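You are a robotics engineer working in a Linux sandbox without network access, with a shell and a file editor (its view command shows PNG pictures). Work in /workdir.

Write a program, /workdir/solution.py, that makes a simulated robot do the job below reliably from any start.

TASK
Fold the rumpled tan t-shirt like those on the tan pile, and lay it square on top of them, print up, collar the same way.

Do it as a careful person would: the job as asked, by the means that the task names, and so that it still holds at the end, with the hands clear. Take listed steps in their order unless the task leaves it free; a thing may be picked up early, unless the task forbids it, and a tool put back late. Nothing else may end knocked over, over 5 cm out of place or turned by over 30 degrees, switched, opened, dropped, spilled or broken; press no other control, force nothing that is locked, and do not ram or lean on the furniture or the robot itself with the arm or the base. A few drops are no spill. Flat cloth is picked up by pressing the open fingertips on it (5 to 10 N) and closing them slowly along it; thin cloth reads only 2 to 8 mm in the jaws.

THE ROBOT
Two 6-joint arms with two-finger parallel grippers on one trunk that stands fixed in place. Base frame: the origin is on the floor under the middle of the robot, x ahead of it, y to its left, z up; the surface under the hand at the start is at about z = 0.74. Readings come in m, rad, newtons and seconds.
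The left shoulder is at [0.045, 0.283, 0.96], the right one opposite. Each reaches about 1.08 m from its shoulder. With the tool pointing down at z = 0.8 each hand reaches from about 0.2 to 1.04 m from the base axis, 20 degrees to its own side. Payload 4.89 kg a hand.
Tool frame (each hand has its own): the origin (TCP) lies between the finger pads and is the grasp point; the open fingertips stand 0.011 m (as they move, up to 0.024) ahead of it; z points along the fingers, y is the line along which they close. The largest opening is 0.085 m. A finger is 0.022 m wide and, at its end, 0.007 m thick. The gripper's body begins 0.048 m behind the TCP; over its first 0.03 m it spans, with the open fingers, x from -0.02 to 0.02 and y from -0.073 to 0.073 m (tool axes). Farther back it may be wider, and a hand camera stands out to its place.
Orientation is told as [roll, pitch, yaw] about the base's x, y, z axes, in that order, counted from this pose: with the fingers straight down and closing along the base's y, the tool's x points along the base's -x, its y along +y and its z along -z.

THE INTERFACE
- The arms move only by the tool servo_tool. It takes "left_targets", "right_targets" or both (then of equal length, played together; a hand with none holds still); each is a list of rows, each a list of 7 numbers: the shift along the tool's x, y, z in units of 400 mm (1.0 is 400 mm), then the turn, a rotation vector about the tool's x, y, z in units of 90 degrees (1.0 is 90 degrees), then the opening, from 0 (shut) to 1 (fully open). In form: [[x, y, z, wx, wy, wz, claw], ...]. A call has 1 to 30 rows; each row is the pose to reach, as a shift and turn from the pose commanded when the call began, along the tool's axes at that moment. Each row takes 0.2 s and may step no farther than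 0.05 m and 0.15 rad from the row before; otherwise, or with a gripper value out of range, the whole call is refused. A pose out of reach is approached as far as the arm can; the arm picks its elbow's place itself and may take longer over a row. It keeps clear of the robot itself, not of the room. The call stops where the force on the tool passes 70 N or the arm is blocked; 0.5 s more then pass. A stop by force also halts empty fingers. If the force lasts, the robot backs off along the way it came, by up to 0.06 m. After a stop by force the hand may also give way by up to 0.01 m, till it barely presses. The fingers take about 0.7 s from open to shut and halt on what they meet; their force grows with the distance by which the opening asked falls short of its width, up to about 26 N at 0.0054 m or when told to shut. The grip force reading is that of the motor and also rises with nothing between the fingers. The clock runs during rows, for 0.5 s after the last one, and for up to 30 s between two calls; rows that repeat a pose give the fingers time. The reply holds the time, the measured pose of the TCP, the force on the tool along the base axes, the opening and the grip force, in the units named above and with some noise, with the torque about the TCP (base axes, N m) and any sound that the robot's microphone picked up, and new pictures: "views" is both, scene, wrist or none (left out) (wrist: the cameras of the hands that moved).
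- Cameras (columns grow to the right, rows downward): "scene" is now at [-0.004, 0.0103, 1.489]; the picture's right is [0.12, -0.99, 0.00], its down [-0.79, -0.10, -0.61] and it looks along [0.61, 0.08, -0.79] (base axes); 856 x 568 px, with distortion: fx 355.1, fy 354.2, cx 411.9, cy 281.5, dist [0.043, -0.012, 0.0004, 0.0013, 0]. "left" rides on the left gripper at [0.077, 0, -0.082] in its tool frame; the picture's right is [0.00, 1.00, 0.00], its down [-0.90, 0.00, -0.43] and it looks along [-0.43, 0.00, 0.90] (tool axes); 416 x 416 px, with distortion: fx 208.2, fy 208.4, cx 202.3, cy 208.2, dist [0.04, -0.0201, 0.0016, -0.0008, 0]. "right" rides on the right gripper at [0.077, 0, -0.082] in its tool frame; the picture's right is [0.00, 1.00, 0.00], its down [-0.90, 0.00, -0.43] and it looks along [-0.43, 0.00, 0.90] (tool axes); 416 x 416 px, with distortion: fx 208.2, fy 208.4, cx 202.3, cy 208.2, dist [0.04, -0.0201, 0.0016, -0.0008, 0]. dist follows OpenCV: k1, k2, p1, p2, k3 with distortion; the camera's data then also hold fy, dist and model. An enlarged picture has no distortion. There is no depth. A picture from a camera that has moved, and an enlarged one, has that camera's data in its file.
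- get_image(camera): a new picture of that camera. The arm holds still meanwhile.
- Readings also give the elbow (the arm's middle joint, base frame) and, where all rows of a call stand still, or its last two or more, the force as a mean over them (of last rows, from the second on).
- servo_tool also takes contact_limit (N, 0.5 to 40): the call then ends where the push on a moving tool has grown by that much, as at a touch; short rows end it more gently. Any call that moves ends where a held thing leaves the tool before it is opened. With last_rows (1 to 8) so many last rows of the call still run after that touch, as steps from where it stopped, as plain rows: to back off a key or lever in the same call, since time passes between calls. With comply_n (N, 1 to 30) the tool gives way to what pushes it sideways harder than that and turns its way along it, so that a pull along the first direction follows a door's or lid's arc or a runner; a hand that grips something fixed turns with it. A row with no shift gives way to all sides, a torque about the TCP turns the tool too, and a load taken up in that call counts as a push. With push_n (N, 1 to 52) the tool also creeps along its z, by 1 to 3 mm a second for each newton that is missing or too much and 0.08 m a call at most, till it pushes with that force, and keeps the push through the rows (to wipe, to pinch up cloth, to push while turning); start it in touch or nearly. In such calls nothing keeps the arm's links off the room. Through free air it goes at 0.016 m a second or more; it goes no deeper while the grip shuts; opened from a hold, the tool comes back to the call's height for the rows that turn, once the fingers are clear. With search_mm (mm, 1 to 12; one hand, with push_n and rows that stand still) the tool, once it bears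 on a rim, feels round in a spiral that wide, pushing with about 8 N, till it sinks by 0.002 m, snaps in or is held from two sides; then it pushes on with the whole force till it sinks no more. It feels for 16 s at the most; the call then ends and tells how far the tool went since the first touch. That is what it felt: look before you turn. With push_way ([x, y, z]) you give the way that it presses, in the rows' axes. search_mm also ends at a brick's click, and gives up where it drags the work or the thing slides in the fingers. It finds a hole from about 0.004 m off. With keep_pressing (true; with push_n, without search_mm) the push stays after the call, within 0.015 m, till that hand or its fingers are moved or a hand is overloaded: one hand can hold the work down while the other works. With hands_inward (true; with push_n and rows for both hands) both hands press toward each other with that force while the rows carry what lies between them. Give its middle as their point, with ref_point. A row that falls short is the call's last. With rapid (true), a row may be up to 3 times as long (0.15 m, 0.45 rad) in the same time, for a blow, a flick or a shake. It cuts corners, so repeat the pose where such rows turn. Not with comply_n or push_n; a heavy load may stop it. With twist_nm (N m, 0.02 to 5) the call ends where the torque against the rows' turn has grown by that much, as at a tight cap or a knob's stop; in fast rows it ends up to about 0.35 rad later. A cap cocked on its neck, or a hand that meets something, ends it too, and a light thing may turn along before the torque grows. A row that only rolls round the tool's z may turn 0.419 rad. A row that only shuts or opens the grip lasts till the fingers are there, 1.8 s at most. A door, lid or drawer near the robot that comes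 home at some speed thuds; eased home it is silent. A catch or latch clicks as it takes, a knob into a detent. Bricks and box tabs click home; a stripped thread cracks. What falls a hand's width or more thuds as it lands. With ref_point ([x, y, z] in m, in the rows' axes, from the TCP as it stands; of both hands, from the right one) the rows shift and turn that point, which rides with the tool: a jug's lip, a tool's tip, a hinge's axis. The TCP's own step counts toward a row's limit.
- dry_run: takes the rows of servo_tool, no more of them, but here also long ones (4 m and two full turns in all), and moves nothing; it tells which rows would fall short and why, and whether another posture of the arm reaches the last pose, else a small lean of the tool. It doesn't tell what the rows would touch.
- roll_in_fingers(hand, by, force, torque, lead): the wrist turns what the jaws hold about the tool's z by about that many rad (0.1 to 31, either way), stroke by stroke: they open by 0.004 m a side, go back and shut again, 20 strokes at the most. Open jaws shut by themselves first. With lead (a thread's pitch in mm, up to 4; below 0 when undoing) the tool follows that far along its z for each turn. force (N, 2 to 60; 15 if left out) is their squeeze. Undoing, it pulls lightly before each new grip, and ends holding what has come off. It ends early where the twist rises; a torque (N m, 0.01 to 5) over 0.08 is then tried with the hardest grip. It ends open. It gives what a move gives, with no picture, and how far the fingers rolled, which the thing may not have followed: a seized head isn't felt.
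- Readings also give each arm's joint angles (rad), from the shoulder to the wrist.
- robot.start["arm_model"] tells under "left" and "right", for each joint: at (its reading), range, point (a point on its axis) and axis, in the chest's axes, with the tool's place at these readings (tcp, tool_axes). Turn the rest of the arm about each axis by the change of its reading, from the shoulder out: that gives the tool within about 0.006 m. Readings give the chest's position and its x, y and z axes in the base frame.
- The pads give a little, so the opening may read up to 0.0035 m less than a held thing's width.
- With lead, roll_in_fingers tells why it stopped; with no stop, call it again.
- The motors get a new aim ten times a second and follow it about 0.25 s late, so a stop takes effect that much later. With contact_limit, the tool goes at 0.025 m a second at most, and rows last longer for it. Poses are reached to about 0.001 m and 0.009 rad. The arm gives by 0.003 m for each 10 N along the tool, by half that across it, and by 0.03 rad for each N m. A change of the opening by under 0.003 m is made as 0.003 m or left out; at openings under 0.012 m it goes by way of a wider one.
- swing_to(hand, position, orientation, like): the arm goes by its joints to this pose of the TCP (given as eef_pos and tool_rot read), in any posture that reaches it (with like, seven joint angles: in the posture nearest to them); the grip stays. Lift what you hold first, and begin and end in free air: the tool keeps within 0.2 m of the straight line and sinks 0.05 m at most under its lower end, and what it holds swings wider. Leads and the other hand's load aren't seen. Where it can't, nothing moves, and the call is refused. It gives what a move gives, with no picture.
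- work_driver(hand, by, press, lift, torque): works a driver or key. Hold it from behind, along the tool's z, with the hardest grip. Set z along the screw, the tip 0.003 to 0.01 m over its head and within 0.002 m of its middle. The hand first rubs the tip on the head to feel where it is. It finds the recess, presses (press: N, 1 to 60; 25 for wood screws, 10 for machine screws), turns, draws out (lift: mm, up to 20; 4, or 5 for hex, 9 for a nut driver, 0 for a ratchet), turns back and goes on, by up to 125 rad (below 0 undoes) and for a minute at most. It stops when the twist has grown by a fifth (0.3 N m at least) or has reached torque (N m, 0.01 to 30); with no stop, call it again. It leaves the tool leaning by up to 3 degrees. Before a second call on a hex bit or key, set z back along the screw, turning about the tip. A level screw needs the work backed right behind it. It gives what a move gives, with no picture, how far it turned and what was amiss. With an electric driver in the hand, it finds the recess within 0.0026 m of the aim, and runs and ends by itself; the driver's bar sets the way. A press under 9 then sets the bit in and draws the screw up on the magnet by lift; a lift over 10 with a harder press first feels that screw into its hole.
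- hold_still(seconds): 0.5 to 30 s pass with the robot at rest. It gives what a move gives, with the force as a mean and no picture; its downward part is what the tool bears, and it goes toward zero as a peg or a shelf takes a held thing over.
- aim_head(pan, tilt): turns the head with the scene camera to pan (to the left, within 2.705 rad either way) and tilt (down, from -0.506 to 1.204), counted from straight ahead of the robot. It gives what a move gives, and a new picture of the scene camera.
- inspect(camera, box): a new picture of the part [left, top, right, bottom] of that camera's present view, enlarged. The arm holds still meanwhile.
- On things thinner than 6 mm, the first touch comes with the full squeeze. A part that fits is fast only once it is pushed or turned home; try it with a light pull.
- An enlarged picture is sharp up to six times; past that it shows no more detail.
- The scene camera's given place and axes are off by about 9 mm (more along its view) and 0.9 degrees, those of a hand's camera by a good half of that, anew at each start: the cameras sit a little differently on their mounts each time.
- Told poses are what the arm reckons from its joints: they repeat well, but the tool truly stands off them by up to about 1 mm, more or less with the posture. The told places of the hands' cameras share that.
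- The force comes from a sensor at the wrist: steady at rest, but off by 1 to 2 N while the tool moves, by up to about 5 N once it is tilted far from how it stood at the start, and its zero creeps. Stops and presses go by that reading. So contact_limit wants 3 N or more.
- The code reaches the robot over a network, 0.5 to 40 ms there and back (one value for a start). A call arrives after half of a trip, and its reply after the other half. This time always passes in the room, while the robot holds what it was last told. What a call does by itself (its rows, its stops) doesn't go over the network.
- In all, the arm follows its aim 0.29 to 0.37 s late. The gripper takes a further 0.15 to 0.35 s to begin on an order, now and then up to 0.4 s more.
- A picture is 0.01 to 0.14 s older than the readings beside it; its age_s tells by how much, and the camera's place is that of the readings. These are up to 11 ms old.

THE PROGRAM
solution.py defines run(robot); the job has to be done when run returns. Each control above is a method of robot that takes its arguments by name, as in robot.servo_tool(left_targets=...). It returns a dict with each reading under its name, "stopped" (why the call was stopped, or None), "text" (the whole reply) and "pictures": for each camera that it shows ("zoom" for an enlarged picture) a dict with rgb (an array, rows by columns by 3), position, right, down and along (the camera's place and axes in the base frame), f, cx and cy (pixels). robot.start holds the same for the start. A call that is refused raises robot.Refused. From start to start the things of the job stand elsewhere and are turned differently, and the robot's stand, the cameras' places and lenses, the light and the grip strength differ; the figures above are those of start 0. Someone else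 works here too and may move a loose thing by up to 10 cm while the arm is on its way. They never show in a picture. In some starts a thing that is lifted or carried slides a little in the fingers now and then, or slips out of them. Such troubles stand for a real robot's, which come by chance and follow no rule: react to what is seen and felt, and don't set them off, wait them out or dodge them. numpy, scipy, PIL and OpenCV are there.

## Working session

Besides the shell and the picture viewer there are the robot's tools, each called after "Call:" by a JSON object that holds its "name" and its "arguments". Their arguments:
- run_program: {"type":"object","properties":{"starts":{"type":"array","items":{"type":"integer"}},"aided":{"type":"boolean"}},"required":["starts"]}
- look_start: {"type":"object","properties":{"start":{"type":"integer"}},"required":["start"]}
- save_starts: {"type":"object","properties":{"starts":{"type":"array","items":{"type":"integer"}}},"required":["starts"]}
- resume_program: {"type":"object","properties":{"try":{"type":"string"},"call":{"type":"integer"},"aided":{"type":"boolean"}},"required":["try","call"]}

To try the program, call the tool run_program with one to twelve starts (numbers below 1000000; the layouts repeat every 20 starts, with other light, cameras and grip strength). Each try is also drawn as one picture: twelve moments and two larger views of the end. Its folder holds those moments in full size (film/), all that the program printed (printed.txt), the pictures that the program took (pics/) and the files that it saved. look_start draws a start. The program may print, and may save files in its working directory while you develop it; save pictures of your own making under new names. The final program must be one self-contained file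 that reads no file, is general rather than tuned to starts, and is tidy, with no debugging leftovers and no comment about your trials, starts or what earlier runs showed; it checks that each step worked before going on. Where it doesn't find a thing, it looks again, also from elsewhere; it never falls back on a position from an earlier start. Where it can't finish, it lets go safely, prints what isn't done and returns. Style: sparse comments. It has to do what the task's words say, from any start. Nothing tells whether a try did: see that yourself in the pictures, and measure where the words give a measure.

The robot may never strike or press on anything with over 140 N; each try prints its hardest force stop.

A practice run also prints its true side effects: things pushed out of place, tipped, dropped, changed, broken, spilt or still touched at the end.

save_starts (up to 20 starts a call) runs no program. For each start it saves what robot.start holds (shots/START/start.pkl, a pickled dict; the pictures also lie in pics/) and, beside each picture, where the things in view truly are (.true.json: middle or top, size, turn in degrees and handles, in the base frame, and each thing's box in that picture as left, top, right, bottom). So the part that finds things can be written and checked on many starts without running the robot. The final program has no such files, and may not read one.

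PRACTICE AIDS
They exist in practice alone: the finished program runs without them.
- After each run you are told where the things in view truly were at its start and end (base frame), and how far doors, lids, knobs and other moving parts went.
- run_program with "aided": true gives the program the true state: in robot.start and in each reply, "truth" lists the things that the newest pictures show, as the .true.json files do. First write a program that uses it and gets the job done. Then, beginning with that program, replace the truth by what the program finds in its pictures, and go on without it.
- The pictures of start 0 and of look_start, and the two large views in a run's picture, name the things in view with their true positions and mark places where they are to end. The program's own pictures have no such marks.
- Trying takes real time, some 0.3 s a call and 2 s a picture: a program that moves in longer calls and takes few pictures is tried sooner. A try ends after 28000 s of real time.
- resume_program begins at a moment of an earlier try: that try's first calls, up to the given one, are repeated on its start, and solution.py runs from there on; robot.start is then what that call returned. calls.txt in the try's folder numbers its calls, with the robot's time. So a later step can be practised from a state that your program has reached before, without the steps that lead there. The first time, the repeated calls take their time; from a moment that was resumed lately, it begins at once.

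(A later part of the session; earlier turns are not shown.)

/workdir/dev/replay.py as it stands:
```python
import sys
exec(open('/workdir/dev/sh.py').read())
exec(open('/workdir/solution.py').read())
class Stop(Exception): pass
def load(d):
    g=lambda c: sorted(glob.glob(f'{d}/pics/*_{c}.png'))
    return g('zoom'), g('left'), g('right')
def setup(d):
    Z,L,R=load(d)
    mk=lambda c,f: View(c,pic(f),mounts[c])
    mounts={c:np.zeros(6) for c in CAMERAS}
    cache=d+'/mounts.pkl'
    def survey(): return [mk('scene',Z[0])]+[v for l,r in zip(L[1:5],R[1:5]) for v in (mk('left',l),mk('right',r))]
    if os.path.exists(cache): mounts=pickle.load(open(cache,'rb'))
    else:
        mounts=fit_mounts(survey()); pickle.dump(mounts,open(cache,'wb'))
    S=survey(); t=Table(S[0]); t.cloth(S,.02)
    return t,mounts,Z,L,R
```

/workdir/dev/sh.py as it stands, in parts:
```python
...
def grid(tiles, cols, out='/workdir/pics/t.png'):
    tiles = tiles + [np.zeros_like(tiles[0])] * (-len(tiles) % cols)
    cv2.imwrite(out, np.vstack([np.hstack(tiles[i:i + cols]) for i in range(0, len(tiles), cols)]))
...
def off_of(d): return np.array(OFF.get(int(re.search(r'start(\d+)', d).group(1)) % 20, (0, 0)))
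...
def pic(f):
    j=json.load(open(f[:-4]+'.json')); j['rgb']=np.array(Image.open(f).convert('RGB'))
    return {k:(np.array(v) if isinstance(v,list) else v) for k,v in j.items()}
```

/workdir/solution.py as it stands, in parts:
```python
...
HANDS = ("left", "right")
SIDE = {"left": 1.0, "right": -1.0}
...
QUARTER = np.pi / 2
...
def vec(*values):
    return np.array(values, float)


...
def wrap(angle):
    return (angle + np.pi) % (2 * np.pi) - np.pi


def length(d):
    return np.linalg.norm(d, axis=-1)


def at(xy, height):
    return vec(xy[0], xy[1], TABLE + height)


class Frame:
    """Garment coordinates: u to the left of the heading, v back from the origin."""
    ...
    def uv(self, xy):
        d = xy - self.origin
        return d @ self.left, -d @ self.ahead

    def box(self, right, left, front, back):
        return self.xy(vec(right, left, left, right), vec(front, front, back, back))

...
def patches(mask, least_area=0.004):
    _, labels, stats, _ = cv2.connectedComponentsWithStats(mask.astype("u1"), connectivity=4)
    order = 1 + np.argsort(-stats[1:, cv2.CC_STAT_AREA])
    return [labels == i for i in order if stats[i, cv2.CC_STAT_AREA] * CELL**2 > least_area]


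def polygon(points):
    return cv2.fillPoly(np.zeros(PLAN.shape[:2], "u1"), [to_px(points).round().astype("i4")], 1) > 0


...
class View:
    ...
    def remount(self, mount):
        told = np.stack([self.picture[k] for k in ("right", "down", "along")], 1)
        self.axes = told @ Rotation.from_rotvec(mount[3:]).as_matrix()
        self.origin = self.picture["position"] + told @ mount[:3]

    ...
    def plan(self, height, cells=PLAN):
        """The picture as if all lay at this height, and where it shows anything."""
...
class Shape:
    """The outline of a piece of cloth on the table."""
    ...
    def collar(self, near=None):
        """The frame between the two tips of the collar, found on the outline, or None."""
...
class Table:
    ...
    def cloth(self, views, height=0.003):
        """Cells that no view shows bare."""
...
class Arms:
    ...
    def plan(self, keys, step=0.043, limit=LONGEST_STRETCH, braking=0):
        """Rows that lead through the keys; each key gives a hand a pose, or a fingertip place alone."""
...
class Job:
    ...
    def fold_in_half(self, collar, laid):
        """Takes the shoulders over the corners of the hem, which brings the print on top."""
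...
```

```bash
cd /workdir && sed -n '/^class Shape/,/^class Pile/p' solution.py | head -120; cat >> dev/replay.py <<'EOF'
class FakeArms:
    def __getattr__(s,k): return lambda *a,**kw: None
    def tip(s,h): return at(s.spots[h][0],0)
def replay(d):
    t,mounts,Z,L,R=setup(d); o=off_of(d)
    pile=polygon(o+[(.3,-.74),(.73,-.74),(.73,-.395),(.3,-.395)])
    low=[f for f in L if pic(f)['position'][2]<1.0]
    looks=[f for f in L[5:] if pic(f)['position'][2]>1.2 and f<low[0]][3:]
    def see(f):
        z=[x for x in Z if x>f][0]
        V=[View('scene',pic(z),mounts['scene']),View('left',pic(f),mounts['left']),View('right',pic(f.replace('left','right')),mounts['right'])]
        return V,Shape(patches(t.cloth(V)&~pile,.02)[0])
    job=Job.__new__(Job); job.table=t; job.arms=FakeArms(); job.carry=lambda *a,**k:None
    def take(spots,*a,**k): job.arms.spots=spots
    job.take=take
    V0,job.shirt=see(looks[0]); laid=Frame(vec(max(.512,t.near+.198),t.left-.812),-QUARTER)
    c=job.shirt.collar(laid); laid=job.fold_in_half(c,laid); hems0=dict(job.hems); steps=[]
    for f in looks[1:]:
        V,sh=see(f); collar=sh.collar(laid)
        moved,laid.origin=collar.origin-laid.origin,collar.origin
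        if length(moved)>.04: job.hems={h:p+moved for h,p in job.hems.items()}
        steps.append((V,sh,collar,moved,dict(job.hems)))
    lifted=[View(h,pic(low[0].replace('left',h)),mounts[h]) for h in HANDS]
    return t,V0,hems0,steps,laid,lifted
EOF
cat > dev/e5.py <<'EOF'
exec(open('/workdir/dev/replay.py').read())
T=[]
for name in sys.argv[1:]:
    d='runs/'+name; t,V0,hems0,steps,laid,lifted=replay(d)
    hems=steps[-1][4]; mid=(hems['left']+hems['right'])/2; res=.001
    X,Y=np.meshgrid(mid[0]+.19-res*np.arange(380),mid[1]+.14-res*np.arange(300),indexing='ij'); cells=np.dstack([X,Y]).astype('f4')
    px=lambda p:tuple(((cells[0,0]-p)/res)[::-1].round().astype(int).tolist())
    frame=Frame(steps[-1][2].origin,laid.heading)
    print(name,[(s[3].round(3),round(wrap(s[2].heading-laid.heading),3)) for s in steps])
    def show(view,h,cells=cells):
        im=view.plan(h,cells)[0][...,::-1].astype('f4'); return np.clip(im*min(3,200/np.percentile(im[...,1],90)),0,255).astype('u1').copy()
    ims=[show(steps[-1][0][1],.01),show(steps[-1][0][0],.01)]+[show(v,.003) for v in lifted]
    st=[]
    for (hand,side),view in zip(SIDE.items(),lifted):
        u,v=frame.uv(hems[hand]); box=frame.box(u-.002*side,u-.02*side,v-.001,v+.011)
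        st.append(t.cloth([view])[polygon(box)].mean())
        for im in ims: cv2.polylines(im,[np.array([px(p) for p in box])],True,(0,0,255),1)
    print('  stays',st)
    cv2.putText(ims[0],name[-3:],(4,16),0,.6,(255,255,255)); T+=ims
grid(T,4)
EOF
time python dev/e5.py 031_start239 031_start230 031_start234 030_start219
```

```text
class Shape:
    """The outline of a piece of cloth on the table."""

    COLLAR = np.array([[0.079, 0.002], [0.06, 0.009], [0.04, 0.014], [0.02, 0.017], [0.0, 0.018],
                       [0.088, 0.01], [0.098, 0.019], [0.11, 0.025], [0.125, 0.032]])

    def __init__(self, mask):
        self.mask = mask
        inside, outside = (cv2.distanceTransform(m.astype("u1"), cv2.DIST_L2, 5) for m in (mask, ~mask))
        self.depths = (inside - outside - np.where(mask, 0.5, -0.5)) * CELL
        outline = max(cv2.findContours(mask.astype("u1"), cv2.RETR_EXTERNAL, cv2.CHAIN_APPROX_NONE)[0], key=len)
        self.outline = to_xy(outline[:, 0])
        self.middle, self.area = PLAN[mask].mean(0, dtype=float), mask.sum() * CELL**2

    def depth(self, xy):
        cols, rows = to_px(np.atleast_2d(xy)).T
        return ndimage.map_coordinates(self.depths, [rows, cols], order=1, mode="nearest").squeeze()

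    def edge(self, start, direction):
        """The last point of cloth on a line."""
        line = start + np.outer(np.arange(-0.3, 0.8, 0.001), direction)
        inside = np.flatnonzero(self.depth(line) > 0)
        expect(len(inside), "the shirt does not lie as expected")
        return line[inside[-1]]

    def side(self, frame, side, stations):
        """u of a side edge at each v."""
        return np.array([frame.uv(self.edge(frame.xy(0, v), side * frame.left))[0] for v in stations])

    def ends(self):
        """The direction from one end to the other, to the left."""
        axis = np.linalg.eigh(np.cov(PLAN[self.mask].T))[1][:, 1]
        return angle_of(axis) % np.pi

    def corner(self, direction):
        reach = self.outline @ direction
        return self.outline[reach > reach.max() - 0.003].mean(0)

    def collar(self, near=None):
        """The frame between the two tips of the collar, found on the outline, or None."""
        ring = ndimage.gaussian_filter1d(self.outline, 1.5, axis=0, mode="wrap")
        bulge = length(ring - (np.roll(ring, 7, 0) + np.roll(ring, -7, 0)) / 2)
        bulge *= self.depth((np.roll(ring, 7, 0) + np.roll(ring, -7, 0)) / 2) > 0
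        tips = ring[(bulge == ndimage.maximum_filter1d(bulge, 9, mode="wrap")) & (bulge > 0.0012)]
        u, v = np.vstack([self.COLLAR, self.COLLAR * [-1, 1]]).T
        best, least = None, 0.007 if near else 0.005
        for a in tips:
            for b in tips[abs(length(tips - a) - 0.152) < 0.03]:
                frame = Frame((a + b) / 2, angle_of(a - b) - QUARTER)
                frame.origin += 0.002 * frame.ahead
                if near and (length(frame.origin - near.origin) > 0.16 or frame.ahead @ near.ahead < 0.8):
                    continue
                misfit = np.abs(self.depth(frame.xy(u * length(a - b) / 0.155, v))).mean()
                if misfit < least and self.depth(frame.xy(vec(-0.07, 0, 0.07), vec(0.05, 0.06, 0.05))).min() > 0.01:
                    best, least = frame, misfit
        return best


class Table:
    def __init__(self, view):
        rgb, seen = view.plan(0)
        values = tint(rgb, 2.5)
        before_robot = seen & (abs(PLAN - vec(0.65, -0.1)) < (0.25, 0.45)).all(-1)
        low, high = two_levels(values[before_robot])
        bare = patches(grown(seen & (blur(values, 3) < low + 0.35 * (high - low)), -0.006), 0.1)
        expect(bare, "the table is not in sight")
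        top = grown(bare[0], 0.006)
        xs = np.array([PLAN[cells, 0, 0][[-1, 0]] for cells in top.T if cells.any()], float)
        ys = np.array([PLAN[0, cells, 1][[-1, 0]] for cells in top if cells.any()], float)
        self.near, self.right = (np.percentile(ends[:, 0], 30) for ends in (xs, ys))
        self.far, self.left = (np.percentile(ends[:, 1], 70) for ends in (xs, ys))
        self.corners = vec((self.near, self.right), (self.near, self.left), (self.far, self.left), (self.far, self.right))
        self.mask = grown(polygon(self.corners), -0.004)
        self.levels = {}

    def bears(self, points, margin=0.005):
        return ((points > self.corners[0] + margin) & (points < self.corners[2] - margin)).all(-1)

    def tone(self, view, height):
        """0 on the bare table and 1 on cloth, and where that is known."""
        rgb, seen = view.plan(height)
        seen &= self.mask
        values = tint(rgb)
        if view.camera not in self.levels:
            low, high = two_levels(values[seen & (rgb.max(-1) < 235)])
            self.levels[view.camera] = low, np.clip(high - low, *CLOTH_CONTRAST)
        low, contrast = self.levels[view.camera]
        return np.where(rgb.min(-1) > 215, 1, (values - low) / contrast), seen

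    def cloth(self, views, height=0.003):
        """Cells that no view shows bare."""
        covered, known = self.mask.copy(), np.zeros_like(self.mask)
        for view in views:
            tone, seen = self.tone(view, height)
            covered &= ~seen | ((tone > 0.65) & (blur(tone, 3) > 0.45))
            known |= seen
        return grown(grown(ndimage.binary_fill_holes(covered & known), -0.0015), 0.0015)


class Pile:
031_start239 [(array([0.011, 0.004]), np.float64(-0.062)), (array([-0.   , -0.135]), np.float64(-0.061))]
  stays [np.float64(0.0), np.float64(0.0)]
031_start230 [(array([0.006, 0.   ]), np.float64(-0.07)), (array([ 0.003, -0.134]), np.float64(-0.067))]
  stays [np.float64(0.0), np.float64(0.0)]
031_start234 [(array([-0.006,  0.003]), np.float64(-0.006)), (array([ 0.002, -0.131]), np.float64(-0.009))]
  stays [np.float64(0.0), np.float64(0.0)]
030_start219 [(array([ 0.001, -0.007]), np.float64(-0.037)), (array([-0.006, -0.133]), np.float64(-0.007))]
  stays [np.float64(0.0), np.float64(0.0)]
real	0m21.340s
user	0m21.453s
sys	0m1.346s
```

View /workdir/pics/t.png

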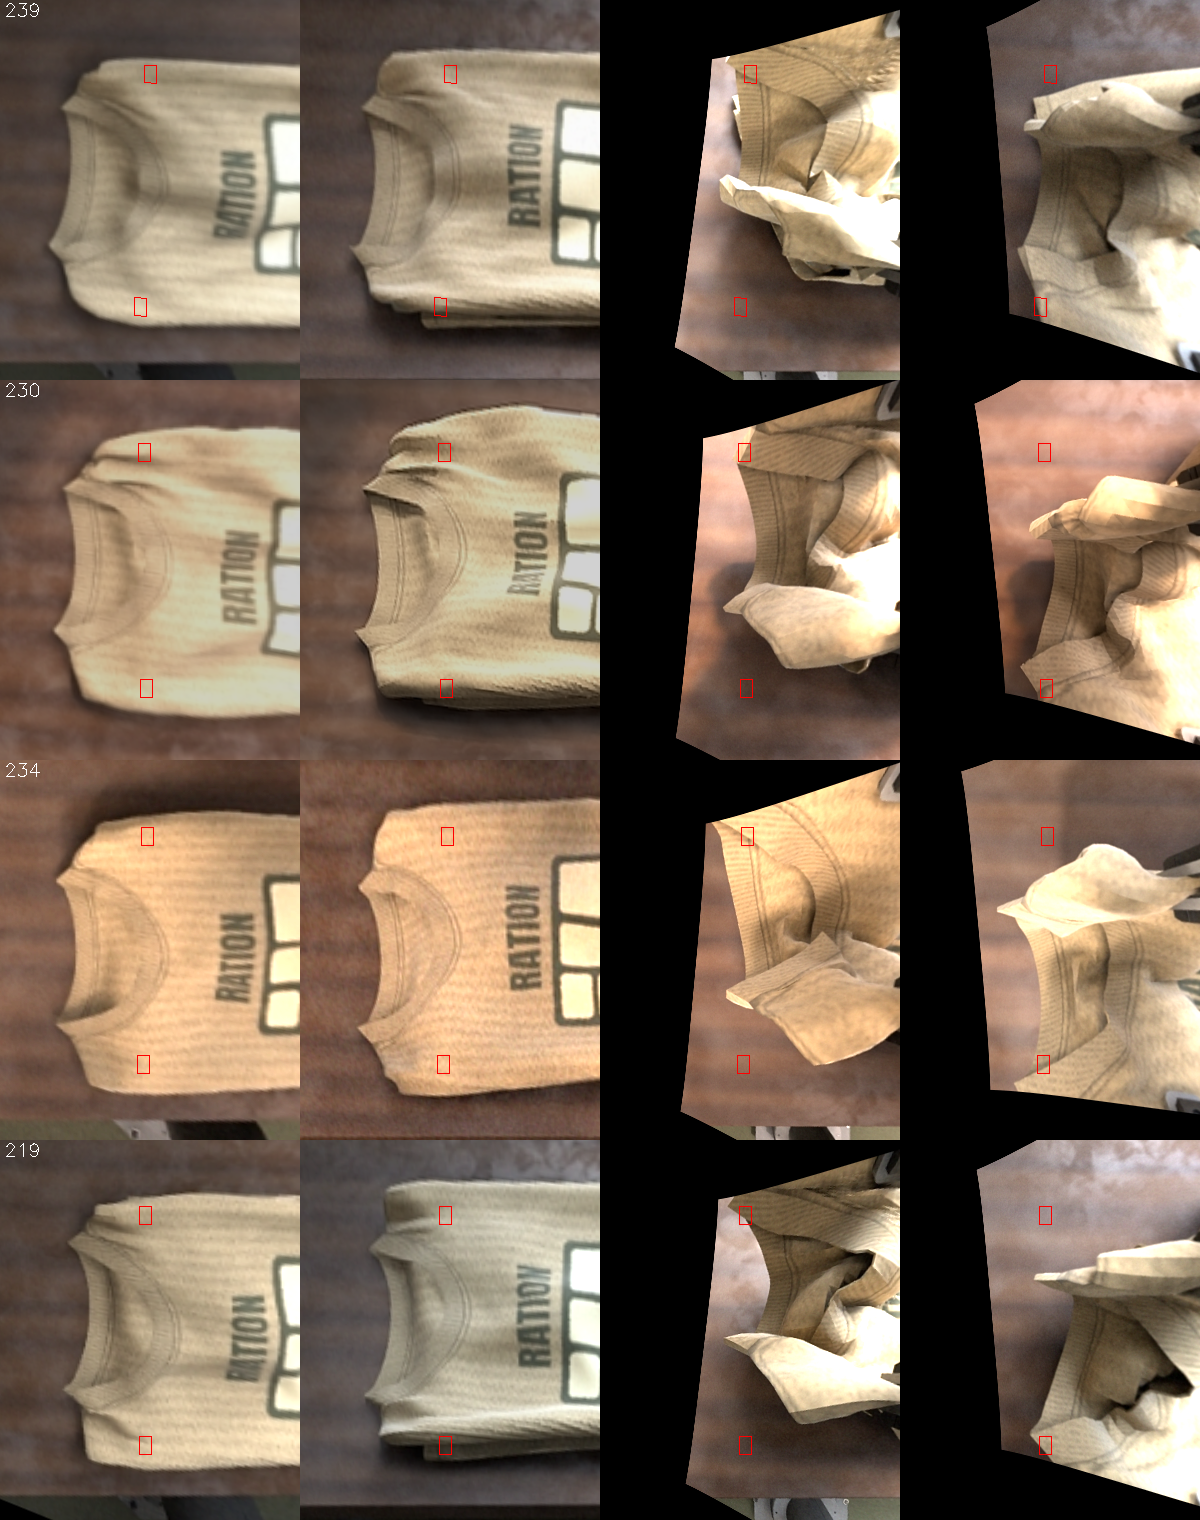

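```bash
cd /workdir && cmp solution.py dev/final_c.py && echo same
```

```text
same
```

Call:
{"name": "run_program", "arguments": {"starts": [250,259,238,224,233,235,236,237,251,240]}}

```text
start 250: the program ran to its end; ended at 234 s after 92 calls; force stops 0; side effects: none; picture: runs/032_start250/film.png
truly, at the start (base frame, m): tan t-shirt middle [0.551, 0.04, 0.751], its own corners (two of the hem, then the upper outer ends) [[0.627, 0.01, 0.764], [0.389, 0.117, 0.763], [0.655, -0.249, 0.741], [0.452, 0.327, 0.741]], the middle of its top edge [0.747, 0.123, 0.742], 46% lying open; stew carton middle [0.624, 0.709, 0.809], turned -91.0 degrees; heater sleeve middle [0.624, 0.756, 0.806], turned -91.0 degrees
truly, at the end (base frame, m): tan t-shirt middle [0.495, -0.514, 0.793], its own corners (two of the hem, then the upper outer ends) [[0.638, -0.498, 0.79], [0.624, -0.544, 0.789], [0.458, -0.534, 0.784], [0.542, -0.568, 0.796]], the middle of its top edge [0.68, -0.505, 0.781], 27% lying open; folded tan t-shirt middle [0.516, -0.513, 0.769], turned -89.0 degrees; folded tan t-shirt middle [0.522, -0.508, 0.749], turned -91.0 degrees

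start 259: the program ran to its end; ended at 223 s after 87 calls; force stops 0; side effects: none; picture: runs/032_start259/film.png
truly, at the start (base frame, m): tan t-shirt middle [0.669, 0.007, 0.751], its own corners (two of the hem, then the upper outer ends) [[0.736, -0.039, 0.764], [0.53, 0.121, 0.763], [0.702, -0.297, 0.741], [0.64, 0.31, 0.741]], the middle of its top edge [0.879, 0.042, 0.742], 46% lying open; folded tan t-shirt middle [0.616, -0.563, 0.769], turned -89.0 degrees; folded tan t-shirt middle [0.622, -0.558, 0.749], turned -91.0 degrees
truly, at the end (base frame, m): tan t-shirt middle [0.598, -0.566, 0.793], its own corners (two of the hem, then the upper outer ends) [[0.734, -0.532, 0.788], [0.728, -0.592, 0.792], [0.613, -0.569, 0.791], [0.657, -0.617, 0.802]], the middle of its top edge [0.774, -0.554, 0.781], 27% lying open; folded tan t-shirt middle [0.616, -0.563, 0.769], turned -89.0 degrees; folded tan t-shirt middle [0.622, -0.558, 0.749], turned -91.0 degrees

start 238: the program ran to its end; ended at 222 s after 85 calls; force stops 0; side effects: none; picture: runs/032_start238/film.png
truly, at the start (base frame, m): tan t-shirt middle [0.646, 0.019, 0.751], its own corners (two of the hem, then the upper outer ends) [[0.716, -0.022, 0.764], [0.498, 0.12, 0.763], [0.704, -0.282, 0.741], [0.592, 0.318, 0.741]], the middle of its top edge [0.852, 0.071, 0.742], 46% lying open; folded tan t-shirt middle [0.616, -0.513, 0.769], turned -89.0 degrees; folded tan t-shirt middle [0.622, -0.508, 0.749], turned -91.0 degrees
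truly, at the end (base frame, m): tan t-shirt middle [0.59, -0.515, 0.794], its own corners (two of the hem, then the upper outer ends) [[0.719, -0.509, 0.786], [0.72, -0.545, 0.798], [0.546, -0.522, 0.784], [0.643, -0.575, 0.796]], the middle of its top edge [0.771, -0.505, 0.781], 26% lying open; folded tan t-shirt middle [0.616, -0.513, 0.769], turned -89.0 degrees; folded tan t-shirt middle [0.622, -0.508, 0.749], turned -91.0 degrees

start 224: the program ran to its end; ended at 202 s after 79 calls; force stops 0; side effects: none; picture: runs/032_start224/film.png
truly, at the start (base frame, m): tan t-shirt middle [0.53, -0.01, 0.751], its own corners (two of the hem, then the upper outer ends) [[0.602, -0.046, 0.764], [0.375, 0.082, 0.763], [0.607, -0.306, 0.741], [0.456, 0.285, 0.741]], the middle of its top edge [0.732, 0.056, 0.742], 46% lying open
truly, at the end (base frame, m): tan t-shirt middle [0.492, -0.567, 0.793], its own corners (two of the hem, then the upper outer ends) [[0.624, -0.555, 0.784], [0.608, -0.585, 0.794], [0.455, -0.609, 0.783], [0.562, -0.624, 0.808]], the middle of its top edge [0.679, -0.554, 0.781], 27% lying open; folded tan t-shirt middle [0.516, -0.563, 0.769], turned -89.0 degrees; folded tan t-shirt middle [0.522, -0.558, 0.749], turned -91.0 degrees

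start 233: the program ran to its end; ended at 219 s after 84 calls; force stops 0; side effects: none; picture: runs/032_start233/film.png
truly, at the start (base frame, m): tan t-shirt middle [0.568, 0.01, 0.751], its own corners (two of the hem, then the upper outer ends) [[0.644, -0.018, 0.764], [0.404, 0.083, 0.763], [0.679, -0.276, 0.741], [0.461, 0.294, 0.741]], the middle of its top edge [0.761, 0.098, 0.742], 46% lying open; folded tan t-shirt middle [0.516, -0.563, 0.769], turned -89.0 degrees; folded tan t-shirt middle [0.522, -0.558, 0.749], turned -91.0 degrees
truly, at the end (base frame, m): tan t-shirt middle [0.492, -0.564, 0.794], its own corners (two of the hem, then the upper outer ends) [[0.638, -0.527, 0.781], [0.615, -0.564, 0.788], [0.45, -0.589, 0.788], [0.548, -0.605, 0.798]], the middle of its top edge [0.676, -0.55, 0.781], 27% lying open; folded tan t-shirt middle [0.516, -0.563, 0.769], turned -89.0 degrees; folded tan t-shirt middle [0.522, -0.558, 0.749], turned -91.0 degrees

start 235: the program ran to its end; ended at 223 s after 85 calls; force stops 0; side effects: none; picture: runs/032_start235/film.png
truly, at the start (base frame, m): tan t-shirt middle [0.565, 0.028, 0.751], its own corners (two of the hem, then the upper outer ends) [[0.636, -0.013, 0.764], [0.417, 0.129, 0.763], [0.625, -0.273, 0.741], [0.51, 0.327, 0.741]], the middle of its top edge [0.771, 0.081, 0.742], 46% lying open; folded tan t-shirt middle [0.516, -0.563, 0.769], turned -89.0 degrees; folded tan t-shirt middle [0.522, -0.558, 0.749], turned -91.0 degrees; stew carton middle [0.624, 0.659, 0.809], turned -91.0 degrees
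truly, at the end (base frame, m): tan t-shirt middle [0.491, -0.567, 0.793], its own corners (two of the hem, then the upper outer ends) [[0.628, -0.542, 0.794], [0.616, -0.578, 0.79], [0.454, -0.561, 0.79], [0.566, -0.617, 0.8]], the middle of its top edge [0.67, -0.559, 0.781], 27% lying open; folded tan t-shirt middle [0.516, -0.563, 0.769], turned -89.0 degrees; folded tan t-shirt middle [0.522, -0.558, 0.749], turned -91.0 degrees

start 236: the program ran to its end; ended at 208 s after 82 calls; force stops 0; side effects: none; picture: runs/032_start236/film.png
truly, at the start (base frame, m): tan t-shirt middle [0.556, 0.0, 0.751], its own corners (two of the hem, then the upper outer ends) [[0.618, -0.052, 0.764], [0.426, 0.125, 0.763], [0.562, -0.306, 0.741], [0.553, 0.304, 0.741]], the middle of its top edge [0.767, 0.017, 0.742], 46% lying open; folded tan t-shirt middle [0.516, -0.563, 0.769], turned -89.0 degrees; folded tan t-shirt middle [0.522, -0.558, 0.749], turned -91.0 degrees
truly, at the end (base frame, m): tan t-shirt middle [0.497, -0.567, 0.794], its own corners (two of the hem, then the upper outer ends) [[0.646, -0.539, 0.786], [0.626, -0.578, 0.796], [0.444, -0.577, 0.784], [0.57, -0.625, 0.801]], the middle of its top edge [0.676, -0.558, 0.781], 25% lying open; folded tan t-shirt middle [0.516, -0.563, 0.769], turned -89.0 degrees; folded tan t-shirt middle [0.522, -0.558, 0.749], turned -91.0 degrees

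start 237: the program ran to its end; ended at 222 s after 80 calls; force stops 0; side effects: none; picture: runs/032_start237/film.png
truly, at the start (base frame, m): tan t-shirt middle [0.564, -0.024, 0.751], its own corners (two of the hem, then the upper outer ends) [[0.628, -0.074, 0.764], [0.431, 0.097, 0.763], [0.58, -0.33, 0.741], [0.552, 0.28, 0.741]], the middle of its top edge [0.775, -0.001, 0.742], 46% lying open
truly, at the end (base frame, m): tan t-shirt middle [0.49, -0.561, 0.794], its own corners (two of the hem, then the upper outer ends) [[0.632, -0.524, 0.785], [0.623, -0.595, 0.791], [0.456, -0.576, 0.785], [0.526, -0.614, 0.8]], the middle of its top edge [0.672, -0.554, 0.781], 27% lying open; folded tan t-shirt middle [0.516, -0.563, 0.769], turned -89.0 degrees; folded tan t-shirt middle [0.522, -0.558, 0.749], turned -91.0 degrees

start 251: the program ran to its end; ended at 201 s after 79 calls; force stops 0; side effects: none; picture: runs/032_start251/film.png
truly, at the start (base frame, m): tan t-shirt middle [0.544, -0.002, 0.751], its own corners (two of the hem, then the upper outer ends) [[0.619, -0.032, 0.764], [0.383, 0.077, 0.763], [0.645, -0.291, 0.741], [0.447, 0.286, 0.741]], the middle of its top edge [0.74, 0.079, 0.742], 46% lying open; folded tan t-shirt middle [0.516, -0.613, 0.769], turned -89.0 degrees; folded tan t-shirt middle [0.522, -0.608, 0.749], turned -91.0 degrees
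truly, at the end (base frame, m): tan t-shirt middle [0.497, -0.613, 0.793], its own corners (two of the hem, then the upper outer ends) [[0.642, -0.576, 0.789], [0.632, -0.636, 0.796], [0.47, -0.625, 0.785], [0.548, -0.659, 0.801]], the middle of its top edge [0.663, -0.589, 0.781], 26% lying open; folded tan t-shirt middle [0.516, -0.612, 0.769], turned -89.0 degrees; folded tan t-shirt middle [0.522, -0.608, 0.749], turned -91.0 degrees

start 240: the program ran to its end; ended at 210 s after 82 calls; force stops 0; side effects: none; picture: runs/032_start240/film.png
truly, at the start (base frame, m): tan t-shirt middle [0.564, 0.019, 0.751], its own corners (two of the hem, then the upper outer ends) [[0.628, -0.031, 0.764], [0.432, 0.141, 0.764], [0.579, -0.287, 0.741], [0.553, 0.323, 0.741]], the middle of its top edge [0.775, 0.041, 0.742], 46% lying open; stew carton middle [0.624, 0.659, 0.809], turned -91.0 degrees; folded tan t-shirt middle [0.516, -0.563, 0.769], turned -89.0 degrees; folded tan t-shirt middle [0.522, -0.558, 0.749], turned -91.0 degrees; heater sleeve middle [0.624, 0.706, 0.806], turned -91.0 degrees; sundries pack middle [0.624, 0.753, 0.798], turned -91.0 degrees; pouch rack middle [0.624, 0.729, 0.764], turned -90.0 degrees
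truly, at the end (base frame, m): tan t-shirt middle [0.494, -0.564, 0.794], its own corners (two of the hem, then the upper outer ends) [[0.649, -0.536, 0.781], [0.625, -0.581, 0.794], [0.452, -0.574, 0.786], [0.537, -0.618, 0.795]], the middle of its top edge [0.672, -0.56, 0.781], 26% lying open; folded tan t-shirt middle [0.516, -0.563, 0.769], turned -89.0 degrees; folded tan t-shirt middle [0.522, -0.558, 0.749], turned -91.0 degrees
```

```bash
cd /workdir && cmp solution.py dev/final_c.py && echo same && python dev/judge.py 032; for d in runs/032_*; do echo "$d: $(cat $d/printed.txt)"; done; grep -nE "open\(|truth|pickle|imwrite|log\(|print\(" solution.py
```

```text
same
start224 beyond pile 14 mm pile (np.float64(277.0), np.int64(362)) now (np.float64(278.0), np.int64(374))
start233 beyond pile 12 mm pile (np.float64(285.0), np.int64(372)) now (np.float64(289.0), np.int64(387))
start235 beyond pile 15 mm pile (np.float64(275.0), np.int64(358)) now (np.float64(277.0), np.int64(366))
start236 beyond pile 6 mm pile (np.float64(279.0), np.int64(363)) now (np.float64(278.0), np.int64(368))
start237 beyond pile 18 mm pile (np.float64(276.0), np.int64(361)) now (np.float64(282.0), np.int64(371))
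start238 beyond pile 11 mm pile (np.float64(272.0), np.int64(356)) now (np.float64(270.0), np.int64(361))
start240 beyond pile 10 mm pile (np.float64(280.0), np.int64(369)) now (np.float64(277.0), np.int64(369))
start250 beyond pile 12 mm pile (np.float64(271.0), np.int64(354)) now (np.float64(273.0), np.int64(365))
start251 beyond pile 15 mm pile (np.float64(282.0), np.int64(365)) now (np.float64(285.0), np.int64(375))
start259 beyond pile 11 mm pile (np.float64(280.0), np.int64(365)) now (np.float64(283.0), np.int64(374))
runs/032_start224: 
runs/032_start233: 
runs/032_start235: 
runs/032_start236: 
runs/032_start237: 
runs/032_start238: 
runs/032_start240: 
runs/032_start250: 
runs/032_start251: 
runs/032_start259: 
113:    return np.log(blur(rgb, sigma) + 4) @ np.float32([-1, 2, -1])
125:    grey = np.log(blur(rgb[..., 1], 1) + 12)
242:    grey = np.log(blur(view.plan(height, collar.xy(u, v))[0][..., 1], 2.5) + 12)
374:    def find_print(self, views, guesses, least=0.35, margin=0.04, height=0.006):
803:        printed = self.pile.find_print(self.views, guesses, 0.48, 0.18)
880:        expect(not self.pile.find_print(self.views, [frame]), "the print is still on top")
982:        expect(pile.find_print(self.views, [frame]), "the print is not on top")
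1044:        printed = before.find_print([now.above], [before.frame], 0.5, height=now.height)
1066:        print("The shirt is not neatly folded on the pile:", trouble)
```

View /workdir/pics/t.png

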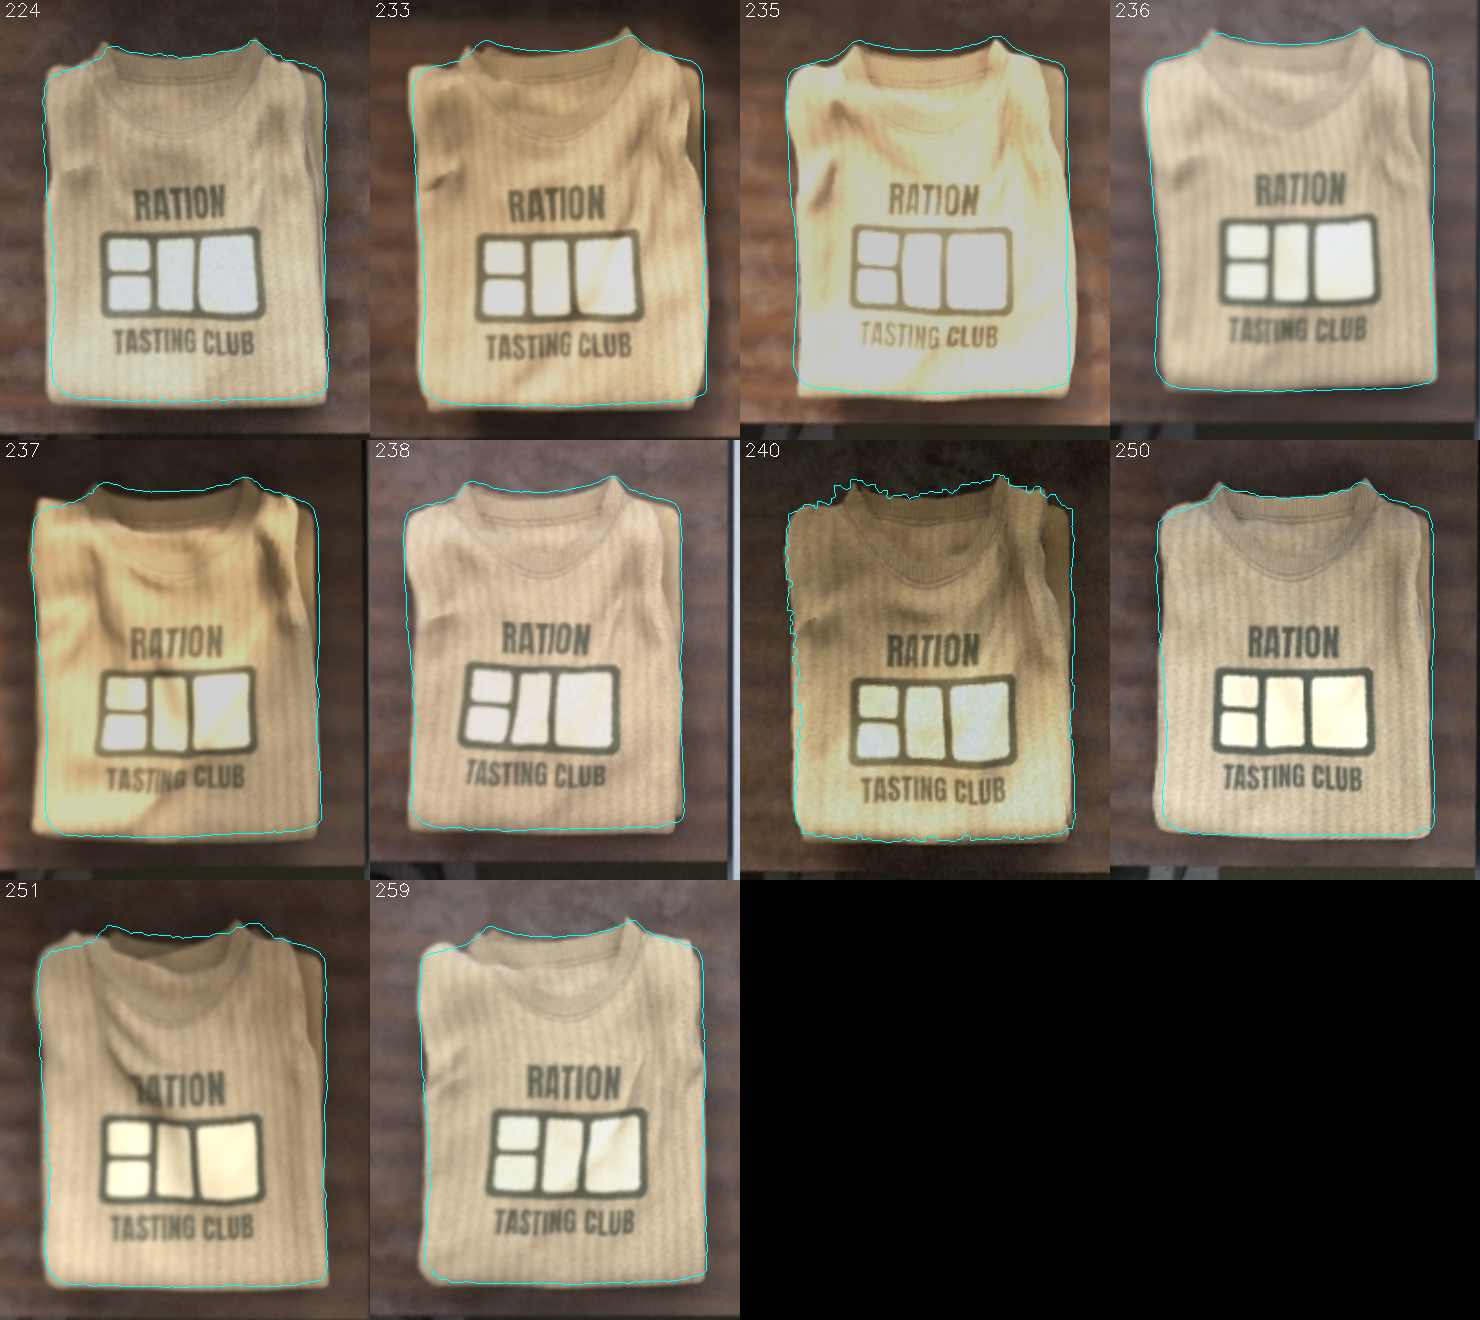

